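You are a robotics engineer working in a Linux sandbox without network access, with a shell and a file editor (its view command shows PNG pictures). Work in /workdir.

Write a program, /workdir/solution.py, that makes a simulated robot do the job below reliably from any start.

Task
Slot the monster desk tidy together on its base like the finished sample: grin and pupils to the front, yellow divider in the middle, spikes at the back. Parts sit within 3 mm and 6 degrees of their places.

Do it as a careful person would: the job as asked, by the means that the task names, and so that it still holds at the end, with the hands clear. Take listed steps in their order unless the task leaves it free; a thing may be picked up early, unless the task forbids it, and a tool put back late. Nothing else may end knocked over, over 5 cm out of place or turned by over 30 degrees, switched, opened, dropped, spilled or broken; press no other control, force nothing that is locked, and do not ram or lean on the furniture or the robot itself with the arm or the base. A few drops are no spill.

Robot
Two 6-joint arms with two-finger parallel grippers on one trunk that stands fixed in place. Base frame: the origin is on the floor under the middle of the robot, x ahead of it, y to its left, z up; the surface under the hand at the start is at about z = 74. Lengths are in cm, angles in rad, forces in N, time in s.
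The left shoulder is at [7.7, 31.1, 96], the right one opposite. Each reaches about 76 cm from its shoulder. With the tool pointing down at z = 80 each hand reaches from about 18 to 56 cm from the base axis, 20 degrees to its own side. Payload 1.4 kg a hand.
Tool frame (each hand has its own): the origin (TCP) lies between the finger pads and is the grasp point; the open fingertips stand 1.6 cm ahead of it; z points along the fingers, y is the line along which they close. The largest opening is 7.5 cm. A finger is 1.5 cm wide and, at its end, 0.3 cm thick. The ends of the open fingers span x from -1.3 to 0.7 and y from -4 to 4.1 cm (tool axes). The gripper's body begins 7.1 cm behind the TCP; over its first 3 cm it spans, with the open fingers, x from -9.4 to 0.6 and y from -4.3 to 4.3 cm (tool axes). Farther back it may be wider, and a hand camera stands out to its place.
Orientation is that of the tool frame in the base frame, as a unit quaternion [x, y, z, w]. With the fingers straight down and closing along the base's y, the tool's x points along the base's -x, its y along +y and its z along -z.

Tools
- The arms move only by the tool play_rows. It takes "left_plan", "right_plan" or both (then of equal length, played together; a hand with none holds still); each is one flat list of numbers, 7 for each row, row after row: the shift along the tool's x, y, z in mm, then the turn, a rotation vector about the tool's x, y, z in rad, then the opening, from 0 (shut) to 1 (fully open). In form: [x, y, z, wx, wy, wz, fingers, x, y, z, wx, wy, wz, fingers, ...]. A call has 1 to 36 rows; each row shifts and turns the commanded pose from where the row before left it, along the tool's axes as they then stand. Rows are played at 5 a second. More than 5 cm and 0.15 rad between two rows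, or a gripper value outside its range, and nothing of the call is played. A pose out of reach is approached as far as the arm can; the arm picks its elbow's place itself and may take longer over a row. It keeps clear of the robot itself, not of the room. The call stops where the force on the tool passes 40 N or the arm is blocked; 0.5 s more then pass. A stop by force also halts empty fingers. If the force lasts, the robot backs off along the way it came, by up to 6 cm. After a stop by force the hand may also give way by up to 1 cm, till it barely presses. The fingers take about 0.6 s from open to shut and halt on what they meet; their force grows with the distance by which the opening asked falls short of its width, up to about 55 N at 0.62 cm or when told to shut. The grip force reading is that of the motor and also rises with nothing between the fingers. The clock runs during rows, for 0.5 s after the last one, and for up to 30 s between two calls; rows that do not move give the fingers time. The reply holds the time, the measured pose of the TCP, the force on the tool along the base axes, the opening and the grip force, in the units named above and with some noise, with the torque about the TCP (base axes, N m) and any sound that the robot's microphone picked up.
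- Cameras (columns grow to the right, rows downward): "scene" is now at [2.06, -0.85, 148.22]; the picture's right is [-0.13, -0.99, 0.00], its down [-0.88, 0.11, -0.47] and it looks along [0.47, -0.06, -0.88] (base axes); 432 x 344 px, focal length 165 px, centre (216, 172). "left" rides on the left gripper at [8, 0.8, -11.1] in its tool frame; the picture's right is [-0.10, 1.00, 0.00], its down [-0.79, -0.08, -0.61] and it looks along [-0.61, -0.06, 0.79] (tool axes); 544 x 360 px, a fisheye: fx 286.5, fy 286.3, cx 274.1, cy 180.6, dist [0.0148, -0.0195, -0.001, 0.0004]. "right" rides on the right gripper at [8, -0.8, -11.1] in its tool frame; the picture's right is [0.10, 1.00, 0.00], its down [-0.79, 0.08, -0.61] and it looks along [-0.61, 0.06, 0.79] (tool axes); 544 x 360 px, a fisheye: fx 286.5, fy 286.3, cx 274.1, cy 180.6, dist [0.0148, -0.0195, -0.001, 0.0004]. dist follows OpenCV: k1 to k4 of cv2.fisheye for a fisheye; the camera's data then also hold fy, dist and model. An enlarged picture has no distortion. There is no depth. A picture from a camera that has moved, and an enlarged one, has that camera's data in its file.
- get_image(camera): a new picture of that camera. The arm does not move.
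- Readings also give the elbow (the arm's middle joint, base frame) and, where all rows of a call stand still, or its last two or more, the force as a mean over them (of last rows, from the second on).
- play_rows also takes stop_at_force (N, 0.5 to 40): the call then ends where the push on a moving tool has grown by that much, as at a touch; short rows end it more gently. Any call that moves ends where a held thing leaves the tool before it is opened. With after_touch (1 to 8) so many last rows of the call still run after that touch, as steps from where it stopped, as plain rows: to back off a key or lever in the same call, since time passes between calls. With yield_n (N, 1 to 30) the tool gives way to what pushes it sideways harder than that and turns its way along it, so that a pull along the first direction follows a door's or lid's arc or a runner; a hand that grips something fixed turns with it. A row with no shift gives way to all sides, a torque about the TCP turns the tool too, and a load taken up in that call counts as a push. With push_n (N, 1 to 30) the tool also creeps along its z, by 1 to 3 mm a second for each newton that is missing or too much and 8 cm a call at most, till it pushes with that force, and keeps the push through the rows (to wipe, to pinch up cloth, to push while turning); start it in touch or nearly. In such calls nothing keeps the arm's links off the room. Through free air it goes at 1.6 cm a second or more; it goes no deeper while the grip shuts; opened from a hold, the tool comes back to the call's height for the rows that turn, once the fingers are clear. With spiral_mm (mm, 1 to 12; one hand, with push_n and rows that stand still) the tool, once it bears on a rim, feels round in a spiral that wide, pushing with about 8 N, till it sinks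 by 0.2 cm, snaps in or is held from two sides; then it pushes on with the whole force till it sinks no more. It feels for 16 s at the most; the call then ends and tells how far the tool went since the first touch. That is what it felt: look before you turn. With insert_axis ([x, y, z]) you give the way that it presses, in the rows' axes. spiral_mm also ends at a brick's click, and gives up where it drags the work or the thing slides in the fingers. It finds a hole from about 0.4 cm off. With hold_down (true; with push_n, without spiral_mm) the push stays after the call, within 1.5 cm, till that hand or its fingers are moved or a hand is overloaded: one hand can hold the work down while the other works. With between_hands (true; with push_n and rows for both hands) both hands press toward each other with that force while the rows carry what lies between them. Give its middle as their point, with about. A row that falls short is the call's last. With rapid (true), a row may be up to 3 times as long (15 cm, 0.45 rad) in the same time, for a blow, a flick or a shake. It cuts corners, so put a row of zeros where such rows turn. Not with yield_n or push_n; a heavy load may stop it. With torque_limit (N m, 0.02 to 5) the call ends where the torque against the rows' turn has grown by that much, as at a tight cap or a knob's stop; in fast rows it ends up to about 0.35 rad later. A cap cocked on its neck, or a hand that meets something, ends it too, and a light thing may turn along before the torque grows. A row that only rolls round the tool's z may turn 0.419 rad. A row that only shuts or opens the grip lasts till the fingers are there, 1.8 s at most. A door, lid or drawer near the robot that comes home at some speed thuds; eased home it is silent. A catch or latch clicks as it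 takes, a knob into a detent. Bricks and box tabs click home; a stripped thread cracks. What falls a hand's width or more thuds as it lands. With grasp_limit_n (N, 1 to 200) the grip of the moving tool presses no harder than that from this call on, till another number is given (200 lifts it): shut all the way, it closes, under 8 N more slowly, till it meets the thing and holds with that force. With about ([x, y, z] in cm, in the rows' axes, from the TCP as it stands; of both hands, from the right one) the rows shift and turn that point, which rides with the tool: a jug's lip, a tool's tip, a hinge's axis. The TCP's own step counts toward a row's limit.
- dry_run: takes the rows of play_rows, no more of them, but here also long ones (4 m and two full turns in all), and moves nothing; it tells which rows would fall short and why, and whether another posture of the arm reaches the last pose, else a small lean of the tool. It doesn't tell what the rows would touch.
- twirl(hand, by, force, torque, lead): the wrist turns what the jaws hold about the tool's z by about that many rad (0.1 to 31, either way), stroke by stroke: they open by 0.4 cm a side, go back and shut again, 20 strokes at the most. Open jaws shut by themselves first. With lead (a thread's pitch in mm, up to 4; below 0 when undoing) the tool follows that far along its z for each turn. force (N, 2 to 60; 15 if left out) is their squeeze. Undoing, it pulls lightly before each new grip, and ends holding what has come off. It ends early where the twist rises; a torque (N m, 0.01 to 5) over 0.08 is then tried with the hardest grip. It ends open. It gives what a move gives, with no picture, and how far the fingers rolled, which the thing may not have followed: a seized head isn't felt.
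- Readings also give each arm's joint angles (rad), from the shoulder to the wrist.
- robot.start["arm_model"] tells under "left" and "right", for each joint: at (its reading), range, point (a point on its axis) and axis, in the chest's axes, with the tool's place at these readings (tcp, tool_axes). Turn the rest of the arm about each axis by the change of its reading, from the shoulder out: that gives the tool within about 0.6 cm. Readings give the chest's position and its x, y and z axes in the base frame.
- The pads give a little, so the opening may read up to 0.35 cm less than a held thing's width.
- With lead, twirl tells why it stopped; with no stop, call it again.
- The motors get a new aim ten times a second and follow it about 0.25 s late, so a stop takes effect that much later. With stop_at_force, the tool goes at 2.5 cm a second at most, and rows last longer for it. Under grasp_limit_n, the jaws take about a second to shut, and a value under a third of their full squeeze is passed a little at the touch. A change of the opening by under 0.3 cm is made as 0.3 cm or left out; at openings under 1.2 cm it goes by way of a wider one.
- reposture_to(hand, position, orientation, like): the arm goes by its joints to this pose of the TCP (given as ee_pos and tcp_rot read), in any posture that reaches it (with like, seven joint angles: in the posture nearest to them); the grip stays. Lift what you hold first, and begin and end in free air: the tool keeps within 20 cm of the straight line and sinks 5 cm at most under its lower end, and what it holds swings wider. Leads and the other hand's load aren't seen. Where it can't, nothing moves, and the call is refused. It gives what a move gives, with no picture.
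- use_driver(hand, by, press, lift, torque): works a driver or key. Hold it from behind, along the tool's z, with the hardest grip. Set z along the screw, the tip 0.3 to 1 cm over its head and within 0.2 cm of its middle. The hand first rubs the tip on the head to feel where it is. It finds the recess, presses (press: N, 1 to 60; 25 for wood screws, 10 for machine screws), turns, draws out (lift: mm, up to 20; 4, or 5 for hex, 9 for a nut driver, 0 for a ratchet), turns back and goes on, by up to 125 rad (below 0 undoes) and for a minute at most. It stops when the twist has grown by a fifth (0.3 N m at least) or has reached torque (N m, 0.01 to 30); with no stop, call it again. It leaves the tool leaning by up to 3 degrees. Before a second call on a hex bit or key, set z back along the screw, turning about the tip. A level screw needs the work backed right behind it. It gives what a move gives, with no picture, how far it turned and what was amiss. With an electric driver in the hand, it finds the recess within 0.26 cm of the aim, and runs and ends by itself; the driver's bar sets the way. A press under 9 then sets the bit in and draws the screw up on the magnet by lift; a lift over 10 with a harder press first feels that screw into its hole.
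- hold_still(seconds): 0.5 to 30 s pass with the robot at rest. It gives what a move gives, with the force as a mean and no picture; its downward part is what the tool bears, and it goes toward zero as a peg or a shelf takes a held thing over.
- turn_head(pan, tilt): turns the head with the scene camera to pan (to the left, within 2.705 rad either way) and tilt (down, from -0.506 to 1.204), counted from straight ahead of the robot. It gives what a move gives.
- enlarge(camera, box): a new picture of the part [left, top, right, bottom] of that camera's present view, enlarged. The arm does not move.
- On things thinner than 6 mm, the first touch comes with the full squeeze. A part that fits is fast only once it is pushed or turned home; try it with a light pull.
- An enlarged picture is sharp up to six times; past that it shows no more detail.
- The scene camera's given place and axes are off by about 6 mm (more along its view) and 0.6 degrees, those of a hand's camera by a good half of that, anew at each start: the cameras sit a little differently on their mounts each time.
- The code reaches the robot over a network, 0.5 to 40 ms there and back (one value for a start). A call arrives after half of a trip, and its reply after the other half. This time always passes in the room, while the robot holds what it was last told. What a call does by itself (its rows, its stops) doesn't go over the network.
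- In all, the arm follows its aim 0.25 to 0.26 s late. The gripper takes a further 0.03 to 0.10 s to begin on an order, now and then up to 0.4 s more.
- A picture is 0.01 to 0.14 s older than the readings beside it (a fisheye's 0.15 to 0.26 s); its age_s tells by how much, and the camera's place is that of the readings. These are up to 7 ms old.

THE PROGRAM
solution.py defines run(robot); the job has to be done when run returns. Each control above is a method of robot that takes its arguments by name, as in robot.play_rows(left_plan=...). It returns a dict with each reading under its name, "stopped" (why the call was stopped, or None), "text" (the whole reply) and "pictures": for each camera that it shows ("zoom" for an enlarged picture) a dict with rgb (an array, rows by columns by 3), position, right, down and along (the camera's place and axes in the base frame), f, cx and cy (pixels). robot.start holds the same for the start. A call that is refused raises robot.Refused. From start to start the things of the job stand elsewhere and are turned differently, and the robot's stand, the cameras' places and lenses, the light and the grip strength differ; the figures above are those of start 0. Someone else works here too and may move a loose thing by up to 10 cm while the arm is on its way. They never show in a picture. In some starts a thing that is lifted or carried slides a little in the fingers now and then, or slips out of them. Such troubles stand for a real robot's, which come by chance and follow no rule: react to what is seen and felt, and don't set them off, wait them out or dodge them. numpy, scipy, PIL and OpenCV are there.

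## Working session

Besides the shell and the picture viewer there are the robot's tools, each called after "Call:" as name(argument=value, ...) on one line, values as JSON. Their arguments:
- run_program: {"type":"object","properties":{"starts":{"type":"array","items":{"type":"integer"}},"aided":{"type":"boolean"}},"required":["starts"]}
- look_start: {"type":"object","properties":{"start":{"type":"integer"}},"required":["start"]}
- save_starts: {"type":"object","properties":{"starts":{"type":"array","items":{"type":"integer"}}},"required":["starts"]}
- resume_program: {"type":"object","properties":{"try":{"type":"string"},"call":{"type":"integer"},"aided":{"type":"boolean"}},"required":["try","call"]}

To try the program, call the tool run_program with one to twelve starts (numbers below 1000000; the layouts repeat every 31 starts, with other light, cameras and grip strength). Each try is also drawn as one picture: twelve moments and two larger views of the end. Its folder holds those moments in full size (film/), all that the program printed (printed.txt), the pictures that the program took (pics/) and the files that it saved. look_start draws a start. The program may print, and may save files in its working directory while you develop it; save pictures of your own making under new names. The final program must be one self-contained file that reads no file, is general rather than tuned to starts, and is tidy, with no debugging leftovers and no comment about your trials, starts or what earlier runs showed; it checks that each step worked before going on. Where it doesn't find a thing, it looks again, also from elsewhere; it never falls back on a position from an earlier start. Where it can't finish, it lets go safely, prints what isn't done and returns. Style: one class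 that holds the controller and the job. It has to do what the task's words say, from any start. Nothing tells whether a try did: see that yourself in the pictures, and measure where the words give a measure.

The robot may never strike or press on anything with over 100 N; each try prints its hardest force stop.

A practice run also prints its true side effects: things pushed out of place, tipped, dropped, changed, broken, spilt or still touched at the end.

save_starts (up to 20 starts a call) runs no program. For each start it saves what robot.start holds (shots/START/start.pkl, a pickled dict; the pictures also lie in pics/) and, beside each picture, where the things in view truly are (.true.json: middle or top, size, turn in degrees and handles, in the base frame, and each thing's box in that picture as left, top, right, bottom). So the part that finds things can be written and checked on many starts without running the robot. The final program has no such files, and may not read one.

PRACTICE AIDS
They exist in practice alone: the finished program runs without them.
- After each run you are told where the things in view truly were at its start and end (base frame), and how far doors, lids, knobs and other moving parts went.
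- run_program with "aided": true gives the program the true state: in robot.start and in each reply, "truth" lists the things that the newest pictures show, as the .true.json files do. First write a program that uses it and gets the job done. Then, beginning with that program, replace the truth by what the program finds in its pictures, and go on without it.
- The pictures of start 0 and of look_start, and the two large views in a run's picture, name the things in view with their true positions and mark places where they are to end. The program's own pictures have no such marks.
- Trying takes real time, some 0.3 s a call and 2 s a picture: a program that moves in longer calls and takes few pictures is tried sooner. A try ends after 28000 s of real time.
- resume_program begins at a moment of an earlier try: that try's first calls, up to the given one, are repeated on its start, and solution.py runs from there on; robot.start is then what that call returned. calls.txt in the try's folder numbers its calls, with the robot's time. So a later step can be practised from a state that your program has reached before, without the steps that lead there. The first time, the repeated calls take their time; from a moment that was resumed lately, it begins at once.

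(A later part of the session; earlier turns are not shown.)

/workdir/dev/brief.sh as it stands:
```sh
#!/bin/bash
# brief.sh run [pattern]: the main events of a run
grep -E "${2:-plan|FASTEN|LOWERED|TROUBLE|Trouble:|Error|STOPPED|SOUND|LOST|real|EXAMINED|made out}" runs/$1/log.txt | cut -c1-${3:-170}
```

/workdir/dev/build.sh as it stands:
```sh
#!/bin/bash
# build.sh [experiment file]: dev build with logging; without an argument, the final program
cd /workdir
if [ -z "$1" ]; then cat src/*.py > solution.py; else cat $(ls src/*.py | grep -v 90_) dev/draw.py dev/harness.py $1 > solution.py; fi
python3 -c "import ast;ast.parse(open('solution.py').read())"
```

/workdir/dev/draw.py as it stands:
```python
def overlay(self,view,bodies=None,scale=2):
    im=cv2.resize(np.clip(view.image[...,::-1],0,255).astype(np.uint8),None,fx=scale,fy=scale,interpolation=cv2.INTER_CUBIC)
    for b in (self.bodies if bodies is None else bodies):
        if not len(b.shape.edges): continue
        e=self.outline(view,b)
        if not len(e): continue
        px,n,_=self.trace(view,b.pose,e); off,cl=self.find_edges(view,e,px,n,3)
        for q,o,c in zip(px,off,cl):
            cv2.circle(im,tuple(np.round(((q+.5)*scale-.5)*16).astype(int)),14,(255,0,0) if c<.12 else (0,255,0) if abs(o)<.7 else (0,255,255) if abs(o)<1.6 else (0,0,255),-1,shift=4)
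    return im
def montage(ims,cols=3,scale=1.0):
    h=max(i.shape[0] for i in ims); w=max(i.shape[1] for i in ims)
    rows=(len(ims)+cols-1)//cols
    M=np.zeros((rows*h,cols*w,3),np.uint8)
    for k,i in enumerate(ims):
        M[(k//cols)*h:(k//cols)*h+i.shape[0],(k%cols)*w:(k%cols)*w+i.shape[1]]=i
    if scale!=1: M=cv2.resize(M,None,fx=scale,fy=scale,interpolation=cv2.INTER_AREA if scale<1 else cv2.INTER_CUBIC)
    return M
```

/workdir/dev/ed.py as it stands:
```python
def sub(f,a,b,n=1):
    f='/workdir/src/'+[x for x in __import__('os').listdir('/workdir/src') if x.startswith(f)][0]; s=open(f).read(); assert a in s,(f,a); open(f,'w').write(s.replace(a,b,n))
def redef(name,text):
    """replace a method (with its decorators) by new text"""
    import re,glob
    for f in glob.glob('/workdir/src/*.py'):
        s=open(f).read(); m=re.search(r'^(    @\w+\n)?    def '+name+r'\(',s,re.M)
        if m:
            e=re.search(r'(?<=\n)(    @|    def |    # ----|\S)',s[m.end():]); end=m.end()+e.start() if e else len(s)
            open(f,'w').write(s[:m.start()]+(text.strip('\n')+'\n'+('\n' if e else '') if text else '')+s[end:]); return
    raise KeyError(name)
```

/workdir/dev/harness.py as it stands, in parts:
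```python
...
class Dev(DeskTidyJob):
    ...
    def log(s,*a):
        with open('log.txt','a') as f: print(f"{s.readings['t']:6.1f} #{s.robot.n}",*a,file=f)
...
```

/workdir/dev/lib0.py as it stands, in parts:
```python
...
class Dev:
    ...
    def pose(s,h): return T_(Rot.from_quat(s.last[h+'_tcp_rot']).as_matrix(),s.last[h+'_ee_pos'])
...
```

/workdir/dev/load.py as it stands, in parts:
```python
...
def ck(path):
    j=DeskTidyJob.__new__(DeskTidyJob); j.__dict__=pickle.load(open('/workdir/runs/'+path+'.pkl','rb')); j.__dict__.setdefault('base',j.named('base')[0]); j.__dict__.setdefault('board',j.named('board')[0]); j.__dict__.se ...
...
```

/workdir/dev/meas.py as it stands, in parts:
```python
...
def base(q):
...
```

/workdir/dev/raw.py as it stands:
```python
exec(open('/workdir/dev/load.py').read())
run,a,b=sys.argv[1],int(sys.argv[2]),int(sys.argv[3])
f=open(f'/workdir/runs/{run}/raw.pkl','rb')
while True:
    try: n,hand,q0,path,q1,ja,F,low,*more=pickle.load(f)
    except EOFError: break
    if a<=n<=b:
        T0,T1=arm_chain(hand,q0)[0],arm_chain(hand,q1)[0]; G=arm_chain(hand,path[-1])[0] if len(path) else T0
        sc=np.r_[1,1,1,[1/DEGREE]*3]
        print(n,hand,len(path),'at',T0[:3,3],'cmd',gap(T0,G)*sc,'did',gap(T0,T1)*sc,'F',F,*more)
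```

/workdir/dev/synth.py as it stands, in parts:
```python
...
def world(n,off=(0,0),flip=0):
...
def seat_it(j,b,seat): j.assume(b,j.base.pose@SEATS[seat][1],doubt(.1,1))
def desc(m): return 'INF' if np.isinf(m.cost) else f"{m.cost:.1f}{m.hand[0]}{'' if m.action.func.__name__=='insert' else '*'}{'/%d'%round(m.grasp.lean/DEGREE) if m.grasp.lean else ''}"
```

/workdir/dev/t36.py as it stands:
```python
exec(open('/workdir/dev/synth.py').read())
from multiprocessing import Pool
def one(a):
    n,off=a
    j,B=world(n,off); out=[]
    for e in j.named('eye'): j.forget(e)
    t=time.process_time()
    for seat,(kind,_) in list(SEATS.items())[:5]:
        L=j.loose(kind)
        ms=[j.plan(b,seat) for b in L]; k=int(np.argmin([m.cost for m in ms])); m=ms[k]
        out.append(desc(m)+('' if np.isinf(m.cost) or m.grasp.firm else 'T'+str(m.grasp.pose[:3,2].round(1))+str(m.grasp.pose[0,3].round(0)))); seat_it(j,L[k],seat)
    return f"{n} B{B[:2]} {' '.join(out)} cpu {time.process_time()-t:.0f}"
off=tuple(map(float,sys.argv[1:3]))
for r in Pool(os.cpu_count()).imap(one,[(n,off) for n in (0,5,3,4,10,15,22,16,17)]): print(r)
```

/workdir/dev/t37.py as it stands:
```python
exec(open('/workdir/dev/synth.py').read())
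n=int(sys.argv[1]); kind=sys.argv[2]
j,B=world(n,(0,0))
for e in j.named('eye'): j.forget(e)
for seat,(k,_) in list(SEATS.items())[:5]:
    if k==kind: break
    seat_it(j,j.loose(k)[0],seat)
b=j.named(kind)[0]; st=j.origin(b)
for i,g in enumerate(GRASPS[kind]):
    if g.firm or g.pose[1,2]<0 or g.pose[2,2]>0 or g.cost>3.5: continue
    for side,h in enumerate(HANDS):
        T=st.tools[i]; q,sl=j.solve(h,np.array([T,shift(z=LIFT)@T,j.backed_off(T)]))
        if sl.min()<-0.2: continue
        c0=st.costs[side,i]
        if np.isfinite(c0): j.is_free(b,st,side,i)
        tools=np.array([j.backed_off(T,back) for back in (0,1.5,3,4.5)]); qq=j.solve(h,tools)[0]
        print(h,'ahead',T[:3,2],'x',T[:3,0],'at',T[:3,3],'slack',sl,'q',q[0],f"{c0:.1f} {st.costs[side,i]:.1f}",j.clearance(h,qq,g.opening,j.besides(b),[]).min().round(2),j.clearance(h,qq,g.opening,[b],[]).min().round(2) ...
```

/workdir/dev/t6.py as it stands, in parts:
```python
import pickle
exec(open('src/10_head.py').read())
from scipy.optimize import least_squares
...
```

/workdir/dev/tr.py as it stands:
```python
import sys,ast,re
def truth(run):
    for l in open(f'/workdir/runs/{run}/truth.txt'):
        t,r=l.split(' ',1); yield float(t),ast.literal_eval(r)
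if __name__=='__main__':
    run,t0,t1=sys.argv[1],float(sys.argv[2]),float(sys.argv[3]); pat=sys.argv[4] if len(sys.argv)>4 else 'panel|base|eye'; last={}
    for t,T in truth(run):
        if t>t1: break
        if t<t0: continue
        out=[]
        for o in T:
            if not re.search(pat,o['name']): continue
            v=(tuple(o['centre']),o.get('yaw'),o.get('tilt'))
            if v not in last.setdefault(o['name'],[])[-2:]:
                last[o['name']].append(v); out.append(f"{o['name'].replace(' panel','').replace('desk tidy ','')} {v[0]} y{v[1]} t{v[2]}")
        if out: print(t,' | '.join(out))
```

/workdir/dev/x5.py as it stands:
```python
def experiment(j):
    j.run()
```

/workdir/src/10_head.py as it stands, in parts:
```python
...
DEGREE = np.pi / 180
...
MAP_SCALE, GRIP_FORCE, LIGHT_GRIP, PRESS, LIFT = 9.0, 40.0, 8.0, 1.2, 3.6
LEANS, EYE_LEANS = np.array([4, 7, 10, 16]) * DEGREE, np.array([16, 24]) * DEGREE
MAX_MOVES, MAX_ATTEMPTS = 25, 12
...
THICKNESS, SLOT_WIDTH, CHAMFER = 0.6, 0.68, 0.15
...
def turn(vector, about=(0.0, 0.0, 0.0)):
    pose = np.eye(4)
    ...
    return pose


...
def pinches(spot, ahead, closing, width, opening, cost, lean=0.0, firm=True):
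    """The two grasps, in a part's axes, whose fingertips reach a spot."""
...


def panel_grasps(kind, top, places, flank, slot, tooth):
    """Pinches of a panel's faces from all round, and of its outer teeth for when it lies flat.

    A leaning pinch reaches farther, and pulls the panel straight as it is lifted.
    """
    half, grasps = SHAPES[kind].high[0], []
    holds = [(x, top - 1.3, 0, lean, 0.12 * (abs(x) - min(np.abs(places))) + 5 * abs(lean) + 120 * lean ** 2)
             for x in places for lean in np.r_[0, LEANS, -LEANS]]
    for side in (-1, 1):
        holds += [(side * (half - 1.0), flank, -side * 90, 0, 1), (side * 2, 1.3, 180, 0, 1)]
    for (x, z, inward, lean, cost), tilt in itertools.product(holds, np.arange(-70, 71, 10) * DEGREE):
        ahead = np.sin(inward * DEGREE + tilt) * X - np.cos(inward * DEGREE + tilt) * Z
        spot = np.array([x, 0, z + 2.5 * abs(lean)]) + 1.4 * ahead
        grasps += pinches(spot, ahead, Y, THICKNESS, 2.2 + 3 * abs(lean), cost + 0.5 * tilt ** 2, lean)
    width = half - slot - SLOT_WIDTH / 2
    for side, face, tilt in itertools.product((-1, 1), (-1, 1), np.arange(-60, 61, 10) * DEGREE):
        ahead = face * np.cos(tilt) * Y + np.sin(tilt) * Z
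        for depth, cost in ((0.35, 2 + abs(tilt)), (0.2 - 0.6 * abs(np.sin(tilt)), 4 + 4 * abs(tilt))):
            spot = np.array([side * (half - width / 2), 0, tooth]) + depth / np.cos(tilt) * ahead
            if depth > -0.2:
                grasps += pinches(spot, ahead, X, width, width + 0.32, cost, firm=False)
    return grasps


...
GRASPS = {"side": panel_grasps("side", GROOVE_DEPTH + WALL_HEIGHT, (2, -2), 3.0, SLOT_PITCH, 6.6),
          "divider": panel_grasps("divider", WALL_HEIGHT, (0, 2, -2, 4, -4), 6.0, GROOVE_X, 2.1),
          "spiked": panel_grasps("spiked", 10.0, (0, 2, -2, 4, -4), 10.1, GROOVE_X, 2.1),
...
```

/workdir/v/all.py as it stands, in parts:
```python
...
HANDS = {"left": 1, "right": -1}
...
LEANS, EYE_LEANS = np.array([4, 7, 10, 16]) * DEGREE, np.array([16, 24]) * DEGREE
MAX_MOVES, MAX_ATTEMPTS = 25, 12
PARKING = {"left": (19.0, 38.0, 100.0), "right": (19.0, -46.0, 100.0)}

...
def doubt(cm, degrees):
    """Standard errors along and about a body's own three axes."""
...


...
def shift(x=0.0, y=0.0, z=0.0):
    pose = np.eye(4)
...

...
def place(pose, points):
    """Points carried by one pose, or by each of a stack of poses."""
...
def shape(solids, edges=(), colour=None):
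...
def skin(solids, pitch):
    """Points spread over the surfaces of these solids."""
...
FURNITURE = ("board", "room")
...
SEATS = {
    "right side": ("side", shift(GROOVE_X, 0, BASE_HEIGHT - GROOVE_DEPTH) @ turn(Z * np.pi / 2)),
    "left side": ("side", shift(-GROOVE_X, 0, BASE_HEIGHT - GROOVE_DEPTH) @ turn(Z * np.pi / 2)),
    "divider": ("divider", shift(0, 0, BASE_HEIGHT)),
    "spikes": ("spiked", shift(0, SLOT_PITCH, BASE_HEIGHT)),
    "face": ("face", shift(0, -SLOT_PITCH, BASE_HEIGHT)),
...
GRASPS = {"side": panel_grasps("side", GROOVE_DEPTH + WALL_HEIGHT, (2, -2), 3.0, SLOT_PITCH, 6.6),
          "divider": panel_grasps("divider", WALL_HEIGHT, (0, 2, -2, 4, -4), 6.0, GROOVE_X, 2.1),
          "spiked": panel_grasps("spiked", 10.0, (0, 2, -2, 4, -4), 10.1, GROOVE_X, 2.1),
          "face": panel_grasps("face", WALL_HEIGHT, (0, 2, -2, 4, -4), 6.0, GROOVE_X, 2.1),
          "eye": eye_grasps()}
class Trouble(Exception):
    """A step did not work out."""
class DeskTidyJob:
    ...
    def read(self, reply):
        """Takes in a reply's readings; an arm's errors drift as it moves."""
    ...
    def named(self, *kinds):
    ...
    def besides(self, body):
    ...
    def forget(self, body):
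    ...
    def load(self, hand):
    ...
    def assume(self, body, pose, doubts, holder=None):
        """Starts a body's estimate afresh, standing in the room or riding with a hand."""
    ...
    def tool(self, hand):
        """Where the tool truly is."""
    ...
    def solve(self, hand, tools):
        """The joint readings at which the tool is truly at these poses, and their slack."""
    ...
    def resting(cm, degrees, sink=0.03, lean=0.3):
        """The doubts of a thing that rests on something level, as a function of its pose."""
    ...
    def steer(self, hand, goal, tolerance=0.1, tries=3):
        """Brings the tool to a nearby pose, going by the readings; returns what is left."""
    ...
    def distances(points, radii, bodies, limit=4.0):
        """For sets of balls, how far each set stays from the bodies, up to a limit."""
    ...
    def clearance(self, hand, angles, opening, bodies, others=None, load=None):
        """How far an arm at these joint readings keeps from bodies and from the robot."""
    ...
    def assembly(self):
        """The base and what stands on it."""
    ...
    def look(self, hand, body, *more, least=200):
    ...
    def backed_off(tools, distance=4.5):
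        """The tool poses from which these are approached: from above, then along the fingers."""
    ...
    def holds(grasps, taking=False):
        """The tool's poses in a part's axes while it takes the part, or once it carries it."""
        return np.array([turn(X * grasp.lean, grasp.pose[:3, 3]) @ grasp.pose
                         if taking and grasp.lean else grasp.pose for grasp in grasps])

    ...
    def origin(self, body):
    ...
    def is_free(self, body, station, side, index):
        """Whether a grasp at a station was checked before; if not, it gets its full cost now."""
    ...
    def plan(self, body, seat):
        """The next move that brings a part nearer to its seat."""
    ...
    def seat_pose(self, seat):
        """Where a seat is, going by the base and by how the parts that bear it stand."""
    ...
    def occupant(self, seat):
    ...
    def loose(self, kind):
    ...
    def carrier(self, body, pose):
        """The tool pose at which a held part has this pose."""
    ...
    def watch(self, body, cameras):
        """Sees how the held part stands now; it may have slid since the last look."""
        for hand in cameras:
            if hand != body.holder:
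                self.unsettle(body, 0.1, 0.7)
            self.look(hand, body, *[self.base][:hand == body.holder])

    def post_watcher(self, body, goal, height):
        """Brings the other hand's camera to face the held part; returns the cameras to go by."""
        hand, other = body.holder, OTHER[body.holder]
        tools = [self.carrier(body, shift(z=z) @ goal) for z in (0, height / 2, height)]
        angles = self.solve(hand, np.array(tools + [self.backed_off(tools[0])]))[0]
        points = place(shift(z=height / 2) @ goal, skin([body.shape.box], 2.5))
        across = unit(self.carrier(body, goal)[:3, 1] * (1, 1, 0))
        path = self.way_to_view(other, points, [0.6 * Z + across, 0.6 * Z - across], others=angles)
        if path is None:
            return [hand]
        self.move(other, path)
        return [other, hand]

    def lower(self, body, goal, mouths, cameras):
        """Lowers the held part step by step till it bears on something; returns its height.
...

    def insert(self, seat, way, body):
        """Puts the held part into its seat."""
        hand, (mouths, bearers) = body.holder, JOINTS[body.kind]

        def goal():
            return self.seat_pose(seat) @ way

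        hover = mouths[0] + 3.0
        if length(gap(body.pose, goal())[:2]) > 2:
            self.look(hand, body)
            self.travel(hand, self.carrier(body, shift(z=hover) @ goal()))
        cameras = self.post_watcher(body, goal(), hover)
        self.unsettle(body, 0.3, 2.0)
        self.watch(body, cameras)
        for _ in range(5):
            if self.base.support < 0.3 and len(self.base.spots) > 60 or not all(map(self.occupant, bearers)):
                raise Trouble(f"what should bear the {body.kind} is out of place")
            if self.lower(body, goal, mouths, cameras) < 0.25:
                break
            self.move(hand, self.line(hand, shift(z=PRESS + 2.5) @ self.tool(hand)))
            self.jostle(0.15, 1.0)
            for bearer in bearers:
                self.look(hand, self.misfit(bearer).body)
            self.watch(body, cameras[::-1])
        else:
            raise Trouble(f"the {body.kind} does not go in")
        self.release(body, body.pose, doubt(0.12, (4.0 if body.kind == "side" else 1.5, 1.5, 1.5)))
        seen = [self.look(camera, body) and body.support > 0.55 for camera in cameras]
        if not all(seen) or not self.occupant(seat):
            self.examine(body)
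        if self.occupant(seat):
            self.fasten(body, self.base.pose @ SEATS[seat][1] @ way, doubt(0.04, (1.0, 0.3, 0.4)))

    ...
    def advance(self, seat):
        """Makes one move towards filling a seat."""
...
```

```bash
cd /workdir; python3 - <<'E'
exec(open('dev/ed.py').read())
s=open('src/10_head.py').read()
a=s.index("    holds = [(x, top - 1.3"); b=s.index("    width = half - slot")
s=s[:a]+'''    holds = [(x, top - 1.3, 0, 0.12 * (abs(x) - min(np.abs(places)))) for x in places]
    for side in (-1, 1):
        holds += [(side * (half - 1.0), flank, -side * 90, 1), (side * 2, 1.3, 180, 1)]
    for (x, z, inward, cost), tilt in itertools.product(holds, np.arange(-70, 71, 10) * DEGREE):
        ahead = np.sin(inward * DEGREE + tilt) * X - np.cos(inward * DEGREE + tilt) * Z
        for lean in np.r_[0, LEANS, -LEANS] if ahead[2] < 0 and inward != 180 else [0]:
            strain = 5 * abs(lean) + (30 + 90 * ahead[2] ** 2) * lean ** 2
            grasps += pinches(np.array([x, 0, z]) + (1.4 - 2 * abs(lean)) * ahead, ahead, Y, THICKNESS,
                              2.2 + 3 * abs(lean), cost + 0.5 * tilt ** 2 + strain, lean)
'''+s[b:]
open('src/10_head.py','w').write(s)
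sub('60','''turn(X * grasp.lean, grasp.pose[:3, 3]) @ grasp.pose
                         if taking''','''grasp.pose @ turn(X * grasp.lean) if taking''')
E
sed -i "s/('' if np.isinf(m.cost) or m.grasp.firm else 'T'+/('' if np.isinf(m.cost) or (m.grasp.firm and not m.grasp.lean) else 'TF'[m.grasp.firm]+/" dev/t36.py; python3 dev/t36.py 0 0; python3 dev/t36.py 1.2 0
```

```text
0 B[45.5 -3. ] 0.1l 0.0l 0.4l 1.3l/4F[-0.8  0.  -0.6]0.0 0.0r cpu 1
5 B[45.5 -8. ] 0.1r 0.1l 0.4l 0.9l 0.0r cpu 1
3 B[50.5  2. ] 0.1l 0.0l 8.0l/10F[ 0.3  0.  -0.9]2.0 2.1l/7F[-0.9  0.  -0.5]0.0 0.2r cpu 5
4 B[50.5 12. ] 0.0l 0.0l 4.9l/10F[-0.5  0.  -0.9]-2.0 1.1l 0.3l cpu 3
10 B[50.5 -3. ] 0.2r 0.1l 10.6l*/7F[ 0.5  0.  -0.9]4.0 4.6l/10F[-0.9  0.  -0.5]0.0 0.1r cpu 9
15 B[55.5 -8. ] 0.3r 0.2l 18.4l*T[-0.   0.8 -0.6]6.0 14.5l*T[-0.   0.8 -0.6]-6.0 0.2r cpu 11
22 B[55.5 -3. ] 0.4r 0.1l 15.9l*T[-0.   0.8 -0.6]6.0 11.7l*T[-0.   0.8 -0.6]-6.0 0.4r cpu 8
16 B[50.5 -8. ] 0.1r 0.1l 10.2r/16F[-0.8  0.  -0.6]3.0 5.2l*/4F[ 0.3  0.  -0.9]-2.0 0.1r cpu 10
17 B[50.5  7. ] 0.1l 0.0l 5.6l/10F[ 0.3  0.  -0.9]2.0 1.2l/4F[-0.9  0.  -0.5]0.0 0.2r cpu 3
0 B[46.7 -3. ] 0.1l 0.0l 0.6l 1.5l/4F[-0.8  0.  -0.6]0.0 0.1r cpu 1
5 B[46.7 -8. ] 0.1r 0.1l 0.5l 1.3l/-4F[ 0.9  0.  -0.5]-0.0 0.0r cpu 1
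3 B[51.7  2. ] 0.1l 0.1l 9.0l/10F[ 0.3  0.  -0.9]2.0 3.7l/10F[-0.9  0.  -0.5]0.0 0.2r cpu 4
4 B[51.7 12. ] 0.1l 0.0l 9.1l/16F[-0.6  0.  -0.8]2.0 1.9l/4F[-0.9  0.  -0.5]0.0 0.3l cpu 4
10 B[51.7 -3. ] 0.2r 0.1l 12.4l*/10F[ 0.5  0.  -0.9]4.0 7.3l*/7F[-0.3  0.  -0.9]2.0 0.1r cpu 11
15 B[56.7 -8. ] 0.4r 0.2l 19.0l*T[-0.   0.8 -0.6]6.0 15.2l*T[-0.   0.8 -0.6]-6.0 0.4r cpu 9
22 B[56.7 -3. ] 0.9r 0.1l 19.3l*T[-0.   0.8 -0.6]6.0 15.0l*T[-0.   0.8 -0.6]-6.0 0.4r cpu 9
16 B[51.7 -8. ] 0.1r 0.1l 14.3l*/10F[ 0.5  0.  -0.9]4.0 6.6l*/-7F[ 0.6  0.  -0.8]-2.0 0.1r cpu 13
17 B[51.7  7. ] 0.1l 0.0l 8.3l/10F[ 0.3  0.  -0.9]2.0 2.3l/4F[-0.9  0.  -0.5]0.0 0.4r cpu 3
```

```bash
cd /workdir; dev/brief.sh 029_start15 "plan|TAKEN|TROUBLE" 140 | sed -n '6,16p'; grep -n "def take" -A28 runs/029_start15/solution.py | head -36 | tail -22
```

```text
 290.1 #275 plan divider None [65.9  9.  74.8] 17.53 left [ 0.34  0.   -0.94 -2.07  0.    7.94] w 0.6 lean 24 hand_over cpu 4.3
 321.9 #288 TAKEN left 0.52 34.4 rise 2.14
 347.3 #303 TAKEN right 0.53 35.3 rise -0.15
 347.3 #303 plan divider right [44.9  1.9 92.9] 9.52 right [-1.   0.   0.   5.8  0.   6. ] w 0.6 lean 0 hand_over cpu 2.5
 381.2 #319 TAKEN left 0.52 35.9 rise -0.31
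 381.2 #319 plan divider left [45.6  9.  97.8] 6.16 left [ 0.   0.   1.  -2.   0.   1.1] w 0.6 lean 0 hand_over cpu 2.1
 427.7 #338 TAKEN right 0.52 35.7 rise -0.08
 427.7 #338 plan divider right [ 36.9   3.4 104.2] 3.23 right [ 0.87  0.   -0.5   1.83  0.    6.97] w 0.6 lean 4 insert cpu 0.0
 479.1 #397 plan spiked None [62.6 24.6 75. ] 10.79 left [ 0.   0.  -1.   0.   0.   9.6] w 0.6 lean 16 hand_over cpu 1.1
 532.4 #419 TROUBLE the spiked sticks
 550.6 #432 plan spiked None [62.6 24.6 75. ] 10.95 left [ 0.   0.  -1.   0.   0.   9.6] w 0.6 lean 16 hand_over cpu 1.1
1555-        level = arm.reading[2, 3]
1556-        self.move(hand, self.line(hand, shift(z=3.2) @ self.tool(hand), 0.4))
1557-        if arm.reading[2, 3] - level < 1.9:
1558-            self.release(body, pose, doubt(0.3, 4.0))
1559-            self.examine(body)
1560-            raise Trouble(f"the {body.kind} sticks")
1561-        if grasp.lean:
1562-            self.play(hand, still=5, grasp_limit_n=GRIP_FORCE)
1563-
1564-    def centred(self, hand, pose, grasp):
1565-        """A part's pose once the fingers have squared it up between their pads."""
1566-        tool = self.tool(hand)
1567-        closing = (pose @ grasp.pose)[:3, 1]
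1568-        pose = turn(np.cross(closing, tool[:3, 1]), tool[:3, 3]) @ pose
1569-        return shift(*tool[:3, 1] * ((tool - pose @ grasp.pose)[:3, 3] @ tool[:3, 1])) @ pose
--
1873:    def take(s,hand,body,grasp):
1874-        super().take(hand,body,grasp); s.log('TAKEN',hand,s.arms[hand].width,s.readings[hand+'_gripper_force'],f'rise {s.arms[hand].reading[2,3]-s.lv:.2f}')
1875-    def approach(s,hand,body,grasp):
1876-        super().approach(hand,body,grasp); s.lv=s.arms[hand].reading[2,3]
1877-    def lower(s,body,goal,mouths,cameras):
1878-        s.low=(body,goal); r=super().lower(body,goal,mouths,cameras); s.low=None; s.log('LOWERED',f"{r*10:.1f}mm"); return r
```

```bash
cd /workdir; python3 dev/raw.py 029_start15 285 288 | cut -c1-170; python3 dev/tr.py 029_start15 310 322 divider;  python3 dev/raw.py 029_start15 408 414 | cut -c1-170; python3 dev/tr.py 029_start15 500 533 spiked;  python3 dev/tr.py 029_start15 560 900 spiked | head -20
```

```text
285 left 2 at [65.43 11.91 82.14] cmd [ 0.26 -0.15  0.97 -0.08 -0.92 -0.17] did [ 0.3  -0.08  0.93 -0.11 -0.76 -0.04] F [1.4, 0.4, -0.4]
286 left 0 at [65.73 11.83 83.07] cmd [0. 0. 0. 0. 0. 0.] did [-0.34  0.03  0.34  0.1   0.79  0.12] F [-0.9, 0.0, 0.9]
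287 left 9 at [65.39 11.86 83.41] cmd [-0.03  0.03  3.2   0.   -0.    0.  ] did [-0.67  0.06  2.14  0.45  1.59  0.11] F [-0.8, 0.2, -1.3]
288 left 0 at [64.72 11.92 85.55] cmd [0. 0. 0. 0. 0. 0.] did [-1.01  0.18 -0.34  0.2   2.57 -0.13] F [-3.5, 0.7, 0.9]
310.7 divider (65.5, 9.5, 78.9) y-90.0 t0
317.9 divider (65.6, 9.5, 78.9) y-90.0 t1
320.4 divider (65.3, 9.6, 80.2) y-90.0 t4
321.9 divider (64.8, 9.6, 79.9) y-90.0 t13
408 left 5 at [61.23 25.23 87.5 ] cmd [ 0.74  0.06 -2.81  0.11 -0.03  0.04] did [ 0.63  0.05 -2.64  0.    0.16 -0.  ] F [0.3, -0.7, 0.1]
409 left 1 at [61.86 25.28 84.86] cmd [ 0.11  0.01 -0.17  0.11 -0.19  0.04] did [ 0.15  0.03 -0.28 -0.02 -0.17  0.08] F [0.6, 0.5, 1.2]
410 left 1 at [62.01 25.31 84.58] cmd [-0.04 -0.02  0.11  0.13 -0.02 -0.04] did [-0.01 -0.04  0.   -0.   -0.   -0.  ] F [-0.4, 0.0, -0.1]
411 left 0 at [62.   25.27 84.58] cmd [0. 0. 0. 0. 0. 0.] did [-0.95 -0.01 -0.33 -0.18  2.22 -0.33] F [0.1, 0.8, 0.8]
412 left 9 at [61.05 25.26 84.25] cmd [ 0.01  0.    3.2   0.   -0.    0.  ] did [-0.35  0.1   0.94  0.64  1.62  0.2 ] F [-0.8, -0.7, -1.7]
413 left 0 at [60.7  25.36 85.19] cmd [0. 0. 0. 0. 0. 0.] did [ 0.47 -0.02  0.93 -0.19 -1.63  0.09] F [0.1, 0.6, -0.4]
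414 left 0 at [61.17 25.34 86.12] cmd [0. 0. 0. 0. 0. 0.] did [ 0.69 -0.04  1.17  0.08 -1.71 -0.11] F [1.6, 0.2, 0.2]
506.9 spiked (62.0, 25.0, 80.9) y-90.0 t0
517.1 spiked (61.4, 25.0, 80.9) y-90.0 t7
519.7 spiked (61.3, 25.0, 81.4) y-90.0 t9
521.0 spiked (61.6, 25.0, 80.9) y-90.0 t5
522.1 spiked (62.1, 25.0, 80.9) y-90.0 t0
565.6 spiked (62.1, 25.0, 80.9) y-90.0 t0
574.7 spiked (61.3, 24.9, 81.1) y-90.0 t10
577.2 spiked (61.2, 25.2, 81.6) y-90.0 t10
578.6 spiked (61.8, 25.0, 80.9) y-90.0 t4
579.7 spiked (61.7, 25.0, 80.9) y-90.0 t5
652.2 spiked (61.4, 25.0, 81.1) y-90.0 t9
654.8 spiked (61.2, 24.6, 81.7) y-90.0 t11
656.1 spiked (61.6, 25.0, 81.1) y-90.0 t6
657.0 spiked (61.8, 25.1, 80.9) y-90.0 t4
709.6 spiked (61.5, 25.1, 81.0) y-90.0 t8
712.1 spiked (61.2, 24.8, 81.5) y-90.0 t10
713.5 spiked (61.6, 25.0, 80.9) y-90.0 t5
768.3 spiked (61.4, 25.0, 81.1) y-90.0 t8
770.9 spiked (61.1, 24.9, 81.6) y-90.0 t11
772.0 spiked (61.6, 25.0, 80.9) y-90.0 t5
826.0 spiked (61.3, 25.0, 81.1) y-90.0 t9
828.6 spiked (61.2, 25.3, 81.6) y-90.0 t10
829.9 spiked (61.6, 25.1, 80.9) y-90.0 t5
873.3 spiked (61.4, 25.0, 81.2) y-90.0 t8
875.8 spiked (61.1, 25.1, 82.3) y-90.0 t10
```

```bash
cd /workdir; python3 - <<'E'
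exec(open('dev/ed.py').read())
s=open('src/10_head.py').read()
a=s.index("    holds = [(x, top - 1.3"); b=s.index("    return grasps",a)
s=s[:a]+'''    holds = [(x, top - 1.3, 0, lean, 0.12 * (abs(x) - min(np.abs(places))) + 5 * abs(lean) + 100 * lean ** 2)
             for x in places for lean in np.r_[0, LEANS, -LEANS]]
    for side in (-1, 1):
        holds += [(side * (half - 1.0), flank, -side * 90, 0, 1), (side * 2, 1.3, 180, 0, 1)]
    for (x, z, inward, lean, cost), tilt in itertools.product(holds, np.arange(-70, 71, 10) * DEGREE):
        ahead = np.sin(inward * DEGREE + tilt) * X - np.cos(inward * DEGREE + tilt) * Z
        spot = np.array([x, 0, z + 2.5 * abs(lean)]) + 1.4 * ahead
        grasps += pinches(spot, ahead, Y, THICKNESS, 2.2 + 3 * abs(lean), cost + 0.5 * tilt ** 2, lean)
    width = half - slot - SLOT_WIDTH / 2
    for side, face, tilt in itertools.product((-1, 1), (-1, 1), np.arange(-40, 41, 10) * DEGREE):
        spot = np.array([side * (half - width / 2), face * (0.2 - 0.6 * abs(np.sin(tilt))), tooth])
        ahead = face * np.cos(tilt) * Y + np.sin(tilt) * Z
        grasps += pinches(spot, ahead, X, width, width + 0.32, 4 + 2 * abs(tilt), firm=False)
'''+s[b:]
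open('src/10_head.py','w').write(s)
sub('60','''grasp.pose @ turn(X * grasp.lean) if taking''','''turn(X * grasp.lean, grasp.pose[:3, 3]) @ grasp.pose
                         if taking''')
sub('10','[4, 7, 10, 16]','[4, 7, 10]')
sub('10','GROOVE_X, 2.1)','GROOVE_X, 1.9)',3)
E
python3 dev/t36.py 0 0; sed -i 's/ or g.cost>3.5//' dev/t37.py; python3 dev/t37.py 22 divider | head -8 | cut -c1-180; ls runs/030_start22/*.pkl runs/030_start15/*.pkl | head -30 | tr '\n' ' '
```

```text
0 B[45.5 -3. ] 0.1l 0.0l 0.4l 1.6l/4F[ 0.8  0.  -0.6]2.0 0.0r cpu 1
5 B[45.5 -8. ] 0.1r 0.1l 0.4l 0.9l 0.0r cpu 0
3 B[50.5  2. ] 0.1l 0.0l 6.1l/10F[ 0.9  0.  -0.5]2.0 3.7l/7F[-0.9  0.  -0.5]-2.0 0.2r cpu 2
4 B[50.5 12. ] 0.0l 0.0l 5.1l/10F[-0.3  0.  -0.9]0.0 1.1l 0.3l cpu 2
10 B[50.5 -3. ] 0.2r 0.1l 4.1l/7F[ 0.9  0.  -0.5]-0.0 6.0l*/4F[-0.3  0.  -0.9]2.0 0.1r cpu 3
15 B[55.5 -8. ] 0.3r 0.2l 17.1l*T[-0.   0.8 -0.6]6.0 13.2l*T[-0.   0.8 -0.6]-6.0 0.2r cpu 7
22 B[55.5 -3. ] 0.4r 0.1l 14.6l*T[-0.   0.8 -0.6]6.0 10.3l*T[-0.   0.8 -0.6]-6.0 0.4r cpu 5
16 B[50.5 -8. ] 0.1r 0.1l 3.8l/7F[ 0.9  0.  -0.5]-0.0 5.3l*/4F[ 0.3  0.  -0.9]-2.0 0.1r cpu 2
17 B[50.5  7. ] 0.1l 0.0l 5.3l/10F[ 0.2  0.  -1. ]2.0 1.9l/4F[-0.9  0.  -0.5]0.0 0.2r cpu 2
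left ahead [ 0.77  0.   -0.64] x [-0.64 -0.   -0.77] at [64.09 20.47 77.83] slack [0.95 0.93 1.18] q [ 0.2   0.93  1.51 -0.17  1.72  0.13] 0.5 inf -0.27 -0.04
left ahead [ 0.87  0.   -0.5 ] x [-0.5  -0.   -0.87] at [64.01 20.47 77.6 ] slack [1.01 1.11 1.01] q [ 0.21  0.93  1.7  -0.52  1.75  0.1 ] inf inf -1.65 0.11
left ahead [ 0.94  0.   -0.34] x [-0.34 -0.   -0.94] at [63.99 20.47 77.35] slack [0.67 0.76 0.64] q [ 0.21  0.98  1.81 -0.86  1.77  0.07] inf inf -3.47 0.17
left ahead [ 0.98  0.   -0.17] x [-0.17 -0.   -0.98] at [64.02 20.47 77.08] slack [0.35 0.42 0.28] q [ 0.22  1.08  1.85 -1.19  1.79  0.04] inf inf -6.08 0.17
left ahead [1. 0. 0.] x [ 0.  0. -1.] at [64.1  20.47 76.8 ] slack [ 0.06  0.12 -0.04] q [ 0.23  1.22  1.82 -1.47  1.8  -0.  ] inf inf -8.5 0.17
left ahead [ 0.77  0.   -0.64] x [-0.64 -0.   -0.77] at [64.09  8.53 77.83] slack [0.57 0.55 0.78] q [0.42 1.06 1.24 0.01 1.89 0.28] 0.5 1.0 0.27 -0.04
left ahead [ 0.87  0.   -0.5 ] x [-0.5  -0.   -0.87] at [64.01  8.53 77.6 ] slack [0.86 0.86 1.13] q [ 0.44  1.03  1.45 -0.35  1.95  0.23] inf inf -1.65 0.11
right ahead [ 0.87  0.   -0.5 ] x [-0.5  -0.   -0.87] at [64.01  8.53 77.6 ] slack [-0.1  -0.1   0.12] q [0.7  1.61 0.24 0.37 2.16 0.4 ] inf inf -1.63 -0.07
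runs/030_start15/ck136.pkl runs/030_start15/ck149.pkl runs/030_start15/ck159.pkl runs/030_start15/ck173.pkl runs/030_start15/ck183.pkl runs/030_start15/ck211.pkl runs/030_start15/ck221.pkl runs/030_start15/ck234.pkl runs/030_start15/ck24.pkl runs/030_start15/ck244.pkl runs/030_start15/ck272.pkl runs/030_start15/ck281.pkl runs/030_start15/ck310.pkl runs/030_start15/ck320.pkl runs/030_start15/ck346.pkl runs/030_start15/ck357.pkl runs/030_start15/ck369.pkl runs/030_start15/ck371.pkl runs/030_start15/ck380.pkl runs/030_start15/ck410.pkl runs/030_start15/ck419.pkl runs/030_start15/ck447.pkl runs/030_start15/ck456.pkl runs/030_start15/ck487.pkl runs/030_start15/ck89.pkl runs/030_start15/mo194.pkl runs/030_start15/mo255.pkl runs/030_start15/mo291.pkl runs/030_start15/mo330.pkl runs/030_start15/mo390.pkl 
```

```bash
cd /workdir; cat > dev/x6.py <<'E'
RESUME='/workdir/runs/030_start22/ck153.pkl'
def experiment(j):
    for i in range(3):
        try:
            j.advance('divider'); break
        except Trouble as e:
            j.log('TROUBLE',e); j.setbacks+=1
E
dev/build.sh dev/x6.py
```

```text
(no output)
```

Call:
resume_program(try="030_start22", call=153, aided=true)

```text
start 22: the program ran to its end; ended at 212 s after 0 calls; force stops 0; side effects: none; picture: runs/031_start22/film.png
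truly, at the start (base frame, cm): side panel middle [49.5, 14.5, 79.2], turned -90.0 degrees; side panel middle [49.5, 29.0, 79.2], turned -90.0 degrees; spiked panel middle [62.0, 30.0, 80.9], turned -90.0 degrees; divider panel middle [65.5, 14.5, 78.9], turned -90.0 degrees; face panel middle [51.0, -20.5, 79.5], turned -90.0 degrees; wooden eye middle [38.8, -1.0, 76.4], turned 139.0 degrees; wooden eye middle [45.7, -13.9, 76.4], turned 171.0 degrees; finished desk tidy middle [63.3, -35.5, 81.6], turned -90.0 degrees; red jumper middle [58.3, -69.9, 76.7], its own corners (two of the hem, then the upper outer ends) [[59.2, -60.6, 74.5], [63.6, -81.1, 74.2], [57.3, -72.0, 74.1], [56.1, -70.7, 74.1]], the middle of its top edge [65.5, -72.3, 74.2], 15% lying open
truly, at the end (base frame, cm): side panel middle [56.1, -7.7, 79.9], turned 179.0 degrees; side panel middle [56.2, 2.3, 79.9], turned 180.0 degrees; spiked panel middle [62.0, 30.0, 80.9], turned -90.0 degrees; divider panel middle [65.5, 14.5, 78.9], turned -90.0 degrees; face panel middle [51.0, -20.5, 79.5], turned -90.0 degrees; wooden eye middle [38.8, -1.0, 76.4], turned 139.0 degrees; wooden eye middle [45.7, -13.9, 76.4], turned 171.0 degrees; desk tidy base middle [56.1, -2.7, 75.6], turned -90.0 degrees; desk tidy project board middle [54.5, -3.0, 75.4], turned -90.0 degrees; finished desk tidy middle [63.3, -35.5, 81.6], turned -90.0 degrees
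```

```bash
cd /workdir; cat runs/031_start22/log.txt | cut -c1-200; dev/brief.sh 030_start22 | sed -n 1,3p; python3 dev/tr.py 030_start22 0 70 'eye|base|divider' | head
```

```text
 211.2 #153 ADVANCE divider
 211.2 #153 plan divider None [66.8 14.6 74.9] inf cpu 6.3
 211.2 #153 TROUBLE no divider can be brought to its place
 211.2 #153 ADVANCE divider
 211.2 #153 plan divider None [66.8 14.6 74.9] inf cpu 5.7
 211.2 #153 TROUBLE no divider can be brought to its place
 211.2 #153 ADVANCE divider
 211.2 #153 plan divider None [66.8 14.6 74.9] inf cpu 6.5
 211.2 #153 TROUBLE no divider can be brought to its place
 211.2 #153 real 93 cpu 19
  43.8 #19 made out eye 5 None cpu 0.1
  48.8 #21 made out eye 7 (array([ 46.7, -13.7,  74.9]), np.float64(1.0)) cpu 0.8
  56.2 #23 EXAMINED eye [ 46.7 -13.8  76.5] z [ 0.01 -0.01  1.  ] y [-0.15 -0.99 -0.01] 
0.0 divider (65.5, 14.5, 78.9) y-90.0 t0 | wooden eye (38.8, -1.0, 76.4) y139.0 t0 | wooden eye (45.7, -13.9, 76.4) y171.0 t0
17.6 base (55.5, -3.0, 75.6) y-90.0 t0
```

```bash
cd /workdir; cat > dev/t38.py <<'E'
exec(open('/workdir/dev/load.py').read())
j=ck(sys.argv[1]); kind=sys.argv[2]
b=j.named(kind)[0]; st=j.origin(b)
for side,h in enumerate(HANDS):
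    for i in np.flatnonzero(np.isfinite(st.costs[side])):
        g=GRASPS[kind][i]; c0=st.costs[side,i]; j.is_free(b,st,side,i); T=st.tools[i]
        qq=j.solve(h,np.array([j.backed_off(T,back) for back in (0,1.5,3,4.5)]))[0]
        print(h,i,g.firm,round(g.lean/DEGREE),'ahead',T[:3,2],'at',T[:3,3],f"{c0:.1f} {st.costs[side,i]:.1f}",j.clearance(h,qq,g.opening,j.besides(b),[]).min().round(2),j.clearance(h,qq,g.opening,[b],[]).min().round(2),[(o.kind,j.clearance(h,qq,g.opening,[o],[]).min().round(2)) for o in j.besides(b) if j.clearance(h,qq,g.opening,[o],[]).min()<0.5])
E
python3 dev/t38.py 030_start22/ck153 divider | cut -c1-220; python3 dev/t38.py 030_start22/ck153 spiked | grep -v True| cut -c1-220
```

```text
left 1189 False 0 ahead [ 0.77 -0.01 -0.64] at [65.41 20.64 77.79] 0.5 inf -0.26 -0.04 [('stand', np.float64(0.46)), ('spiked', np.float64(-0.26))]
left 1225 False 0 ahead [ 0.77 -0.01 -0.64] at [65.28  8.7  77.82] 0.5 1.3 0.07 -0.04 [('stand', np.float64(0.07))]
left 1170 False 0 ahead [ 0.77  0.01 -0.64] at [61.85 24.27 77.84] 0.5 inf -0.66 -0.04 [('stand', np.float64(-0.66))]
left 1206 False 0 ahead [ 0.77  0.01 -0.64] at [61.84 36.21 77.93] 0.5 0.5 1.16 -0.04 []
```

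```bash
cd /workdir; python3 - <<'E'
exec(open('dev/ed.py').read())
sub('70','''    def insert(self, seat, way, body):''','''    def draw_near(self, side):
        """Slides a base that is hard to reach towards the robot by its first, still held, side."""
        ways = np.arange(0, np.clip(self.base.pose[0, 3] - HANDY_X, 0.1, MAX_DRAG), 0.2)
        points = place(self.base.pose, skin(self.base.shape.solids, 1.0)) - ways[:, None, None] * X
        others = [body for body in self.besides(side) if body.kind not in ("base", *FURNITURE)]
        free = self.distances(points, np.zeros(points.shape[1]), others) > 1.5
        way = ways[np.logical_and.accumulate(free)].max(initial=0)
        if way > 2 and len(self.assembly()) == 1:
            grip = inverse(side.pose) @ self.base.pose
            self.steer(side.holder, shift(-way) @ self.tool(side.holder), 0.6, 1)
            self.assume(self.base, side.pose @ grip, self.resting(0.3, 2, 0.05, 0.3)(self.base.pose))
            self.look(side.holder, self.base)

    def insert(self, seat, way, body):''')
sub('70','''            raise Trouble(f"the {body.kind} does not go in")
''','''            raise Trouble(f"the {body.kind} does not go in")
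        self.draw_near(body)
''')
sub('10','MAX_MOVES, MAX_ATTEMPTS = 25, 12','MAX_MOVES, MAX_ATTEMPTS = 25, 12\nHANDY_X, MAX_DRAG = 46.5, 4.1')
E
grep -n "LOWERED\|TAKEN" runs/030_start22/log.txt | head -3;  ls runs/030_start22/ck*.pkl | sort -V | head -3
cat > dev/x6.py <<'E'
RESUME='/workdir/runs/030_start22/ck27.pkl'
MAX_DRAG=8
def experiment(j):
    for seat in ('right side','left side','divider','divider','divider'):
        try:
            if not j.occupant(seat): j.advance(seat)
        except Trouble as e:
            j.log('TROUBLE',e); j.setbacks+=1
E
dev/build.sh dev/x6.py
```

```text
23:  88.6 #40 TAKEN right 0.54 31.9 rise 3.09
53: 119.6 #71 LOWERED 0.2mm
66: 159.7 #91 TAKEN left 0.51 34.4 rise 3.04
runs/030_start22/ck27.pkl
runs/030_start22/ck76.pkl
runs/030_start22/ck153.pkl
```

Call:
resume_program(try="030_start22", call=27, aided=true)

```text
start 22: the program ran to its end; ended at 292 s after 144 calls; force stops 0; side effects: dt divider is still touched; picture: runs/032_start22/film.png
truly, at the start (base frame, cm): side panel middle [49.5, 14.5, 79.2], turned -90.0 degrees; side panel middle [49.5, 29.0, 79.2], turned -90.0 degrees; spiked panel middle [62.0, 30.0, 80.9], turned -90.0 degrees; divider panel middle [65.5, 14.5, 78.9], turned -90.0 degrees; face panel middle [51.0, -20.5, 79.5], turned -90.0 degrees; wooden eye middle [38.8, -1.0, 76.4], turned 139.0 degrees; wooden eye middle [45.7, -13.9, 76.4], turned 171.0 degrees; finished desk tidy middle [63.3, -35.5, 81.6], turned -90.0 degrees; red jumper middle [58.3, -69.9, 76.7], its own corners (two of the hem, then the upper outer ends) [[59.2, -60.6, 74.5], [63.6, -81.1, 74.2], [57.3, -72.0, 74.1], [56.1, -70.7, 74.1]], the middle of its top edge [65.5, -72.3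, 74.2], 15% lying open
truly, at the end (base frame, cm): side panel middle [50.1, -8.2, 79.9], turned 179.0 degrees; side panel middle [50.4, 2.4, 79.9], turned 179.0 degrees; spiked panel middle [62.0, 30.0, 80.9], turned -90.0 degrees; divider panel middle [37.4, -10.4, 99.8], turned 69.0 degrees; face panel middle [51.0, -20.5, 79.5], turned -90.0 degrees; wooden eye middle [38.8, -1.0, 76.4], turned 139.0 degrees; wooden eye middle [45.7, -13.9, 76.4], turned 171.0 degrees; desk tidy base middle [50.3, -2.6, 75.6], turned -91.0 degrees; desk tidy project board middle [54.5, -3.0, 75.4], turned -90.0 degrees; finished desk tidy middle [63.3, -35.5, 81.6], turned -90.0 degrees
```

```bash
cd /workdir; dev/brief.sh 032_start22 "plan|TAKEN|TROUBLE|FASTEN|LOWERED|EXAM|STOPPED|SOUND|steer|SEATS" | tail -n +8; python3 dev/tr.py 032_start22 115 135 'side|base'|cut -c1-150; python3 dev/tr.py 032_start22 200 300 'divider' | head -8
```

```text
 112.6 #63 LOWERED 1.1mm
 115.7 #64     steer right 0.61/0.60
 120.9 #70 FASTEN side [ 0.8 -1.   1.2 -3.2 -0.2 -0. ]
 120.9 #70 SEATS right side:0.0mm/0.0d
 120.9 #70 plan side None [50.8 29.4 74.9] 0.06 left [-0.34  0.   -0.94  2.07  0.    7.59] w 0.6 lean 0 insert cpu 0.0
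 139.7 #75     steer left 0.11/0.20
 141.3 #77     steer left 0.08/0.20
 145.1 #81     steer left 0.31/0.12
 149.2 #83     steer left 0.45/0.60
 149.2 #83 TAKEN left 0.54 33.9 rise 3.15
 178.1 #112 LOWERED 0.5mm
 183.8 #117 FASTEN side [ 0.9  0.3  0.7  0.4 -0.1  0.3]
 183.8 #117 SEATS right side:6.6mm/9.1d left side:0.0mm/0.0d
 183.8 #117 plan divider None [66.7 14.7 74.9] 13.62 left [-0.    0.77 -0.64  5.97 -1.41  2.93] w 1.3 lean 0 hand_over cpu 2.7
 203.4 #123     steer left 0.28/0.20
 205.1 #125     steer left 0.12/0.14
 207.4 #128     steer left 0.16/0.06
 208.7 #130     steer left 0.11/0.12
 213.7 #133     steer left 0.17/0.60
 213.7 #133 TAKEN left 1.16 33.7 rise 3.60
 213.7 #134 TROUBLE the hands cannot meet
 213.7 #134 plan divider left [66.7 14.8 78.6] 12.78 left [-0.    0.77 -0.64  5.97 -1.41  2.93] w 1.3 lean 0 hand_over cpu 2.5
 243.3 #143     steer right 0.15/0.20
 246.3 #146     steer right 0.19/0.20
 250.4 #150     steer right 0.15/0.12
 256.2 #153 TAKEN right 0.54 32.6 rise 0.21
 256.2 #153 SEATS right side:6.7mm/9.1d left side:0.5mm/0.4d
 256.2 #153 plan divider right [ 41.9  -1.  104.5] 5.13 right [ 1.   0.   0.  -5.8  0.   6. ] w 0.6 lean 0 hand_over cpu 1.4
 278.6 #160     steer left 0.06/0.20
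 281.1 #163     steer left 0.27/0.20
 284.8 #167     steer left 0.24/0.12
 291.8 #171 TAKEN left 0.54 34.3 rise -0.06
 291.8 #171 SEATS right side:6.7mm/9.1d left side:0.6mm/0.5d
115.7 side (50.0, -7.7, 80.0) y179.0 t2 | side (49.5, 29.0, 79.2) y-90.0 t0 | base (50.2, -2.6, 75.6) y-91.0 t0
117.6 side (50.1, -7.8, 80.0) y179.0 t3
201.3 divider (65.5, 14.5, 78.9) y-90.0 t0
208.7 divider (65.7, 14.5, 78.9) y-90.0 t4
210.7 divider (65.7, 14.4, 78.9) y-90.0 t4
212.6 divider (65.4, 14.7, 81.2) y-90.0 t5
213.7 divider (65.7, 14.6, 82.4) y-90.0 t4
213.7 divider (65.8, 14.6, 82.5) y-90.0 t4
224.6 divider (41.3, 2.2, 105.3) y-8.0 t112
227.1 divider (41.0, 2.2, 102.7) y-6.0 t114
```

```bash
cd /workdir; cat > dev/t39.py <<'E'
exec(open('/workdir/dev/synth.py').read())
from multiprocessing import Pool
def one(a):
    n,off,drag=a
    j,B=world(n,(off,0)); out=[]
    eyes=j.named('eye')
    for e in eyes: j.forget(e)
    j.assume(j.base,shift(-drag)@j.base.pose,doubt(.1,.1))
    for seat,(kind,_) in list(SEATS.items())[:5]:
        L=j.loose(kind)
        ms=[j.plan(b,seat) for b in L]; k=int(np.argmin([m.cost for m in ms])); m=ms[k]
        out.append(desc(m)+('' if np.isinf(m.cost) or m.grasp.firm else 'T')); seat_it(j,L[k],seat)
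    return f"{n} B{B[:2]} drag {drag} {' '.join(out)}"
for r in Pool(os.cpu_count()).imap(one,[(n,off,d) for n,off,ds in ((22,1.3,(4,6,9)),(15,1.3,(4,6,9)),(10,.5,(0,2,4)),(16,.5,(0,2,4)),(3,.5,(0,4)),(17,.5,(0,4))) for d in ds]): print(r)
E
python3 dev/t39.py
```

```text
22 B[56.8 -3. ] drag 4 0.3l 0.1l 13.9l*T 9.8l*T 0.2r
22 B[56.8 -3. ] drag 6 0.3l 0.1l 13.6l*T 10.2l*T 0.1r
22 B[56.8 -3. ] drag 9 0.1l 0.0l 13.1l*T 9.8l*T 0.1r
15 B[56.8 -8. ] drag 4 0.4r 0.1l 14.0l*T 11.8l*T 0.1r
15 B[56.8 -8. ] drag 6 0.4r 0.1l 13.8l*T 10.3l*T 0.1r
15 B[56.8 -8. ] drag 9 0.4r 0.1l 13.3l*T 9.8l*T 0.0r
10 B[51. -3.] drag 0 0.2r 0.1l 5.0l/7 6.6l*/7 0.1r
10 B[51. -3.] drag 2 0.2r 0.1l 5.0l/7 6.6l*/7 0.1r
10 B[51. -3.] drag 4 0.1l 0.0l 5.0l/7 5.4l/10 0.1r
16 B[51. -8.] drag 0 0.1r 0.1l 4.1l/7 5.8l*/4 0.1r
16 B[51. -8.] drag 2 0.1r 0.1l 4.1l/7 5.8l*/4 0.0r
16 B[51. -8.] drag 4 0.1r 0.1l 4.1l/7 4.4l/7 0.0r
3 B[51.  2.] drag 0 0.1l 0.0l 6.4l/10 4.3l/7 0.2r
3 B[51.  2.] drag 4 0.1l 0.0l 6.4l/10 2.2l/4 0.1r
17 B[51.  7.] drag 0 0.1l 0.0l 7.2l/10 2.5l/4 0.4r
17 B[51.  7.] drag 4 0.0l 0.0l 6.7l/10 1.2l/4 0.2r
```

```bash
cd /workdir; python3 - <<'E'
exec(open('dev/ed.py').read())
redef('draw_near','''
    def draw_near(self, side, seat_pose):
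        """Slides a base that is hard to reach towards the robot by its first, still held, side."""
        hand, ways = side.holder, np.arange(0.1, MAX_DRAG, 0.2)
        points = place(self.base.pose, skin(self.base.shape.solids, 1.0)) - ways[:, None, None] * X
        others = [body for body in self.besides(side) if body.kind not in ("base", *FURNITURE)]
        free = self.distances(points, np.zeros(points.shape[1]), others) > 1.5
        way, grip = ways[np.logical_and.accumulate(free)].max(initial=0), inverse(side.pose) @ self.base.pose
        self.steer(hand, shift(-way) @ self.tool(hand), 0.6, 1)
        self.assume(self.base, side.pose @ grip, self.resting(0.3, 2, 0.05, 0.3)(self.base.pose))
        self.look(hand, self.base)
        self.steer(hand, self.carrier(side, seat_pose()), 0.15, 2)
''')
sub('70','''        self.draw_near(body)
''','''        if self.base.pose[0, 3] > HANDY_X and len(self.assembly()) == 1:
            self.draw_near(body, goal)
''')
sub('10','HANDY_X, MAX_DRAG = 46.5, 4.1','HANDY_X, MAX_DRAG = 53.3, 4.2')
sub('70','self.look(hand, body, *[self.base][:hand == body.holder])','self.look(hand, body, self.base)')
sub('70','''        points = place(shift(z=height / 2) @ goal, skin([body.shape.box], 2.5))
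''','''        points = np.vstack([place(shift(z=height / 2) @ goal, skin([body.shape.box], 2.5)),
                            place(self.base.pose, self.base.shape.box.corners + 0.1 * Z)])
''')
sub('70','if self.lower(body, goal, mouths, cameras) < 0.25:','if self.lower(body, goal, mouths, cameras) < 0.15 * (1 + mouths[-1]):')
E
dev/build.sh dev/x5.py
```

```text
(no output)
```

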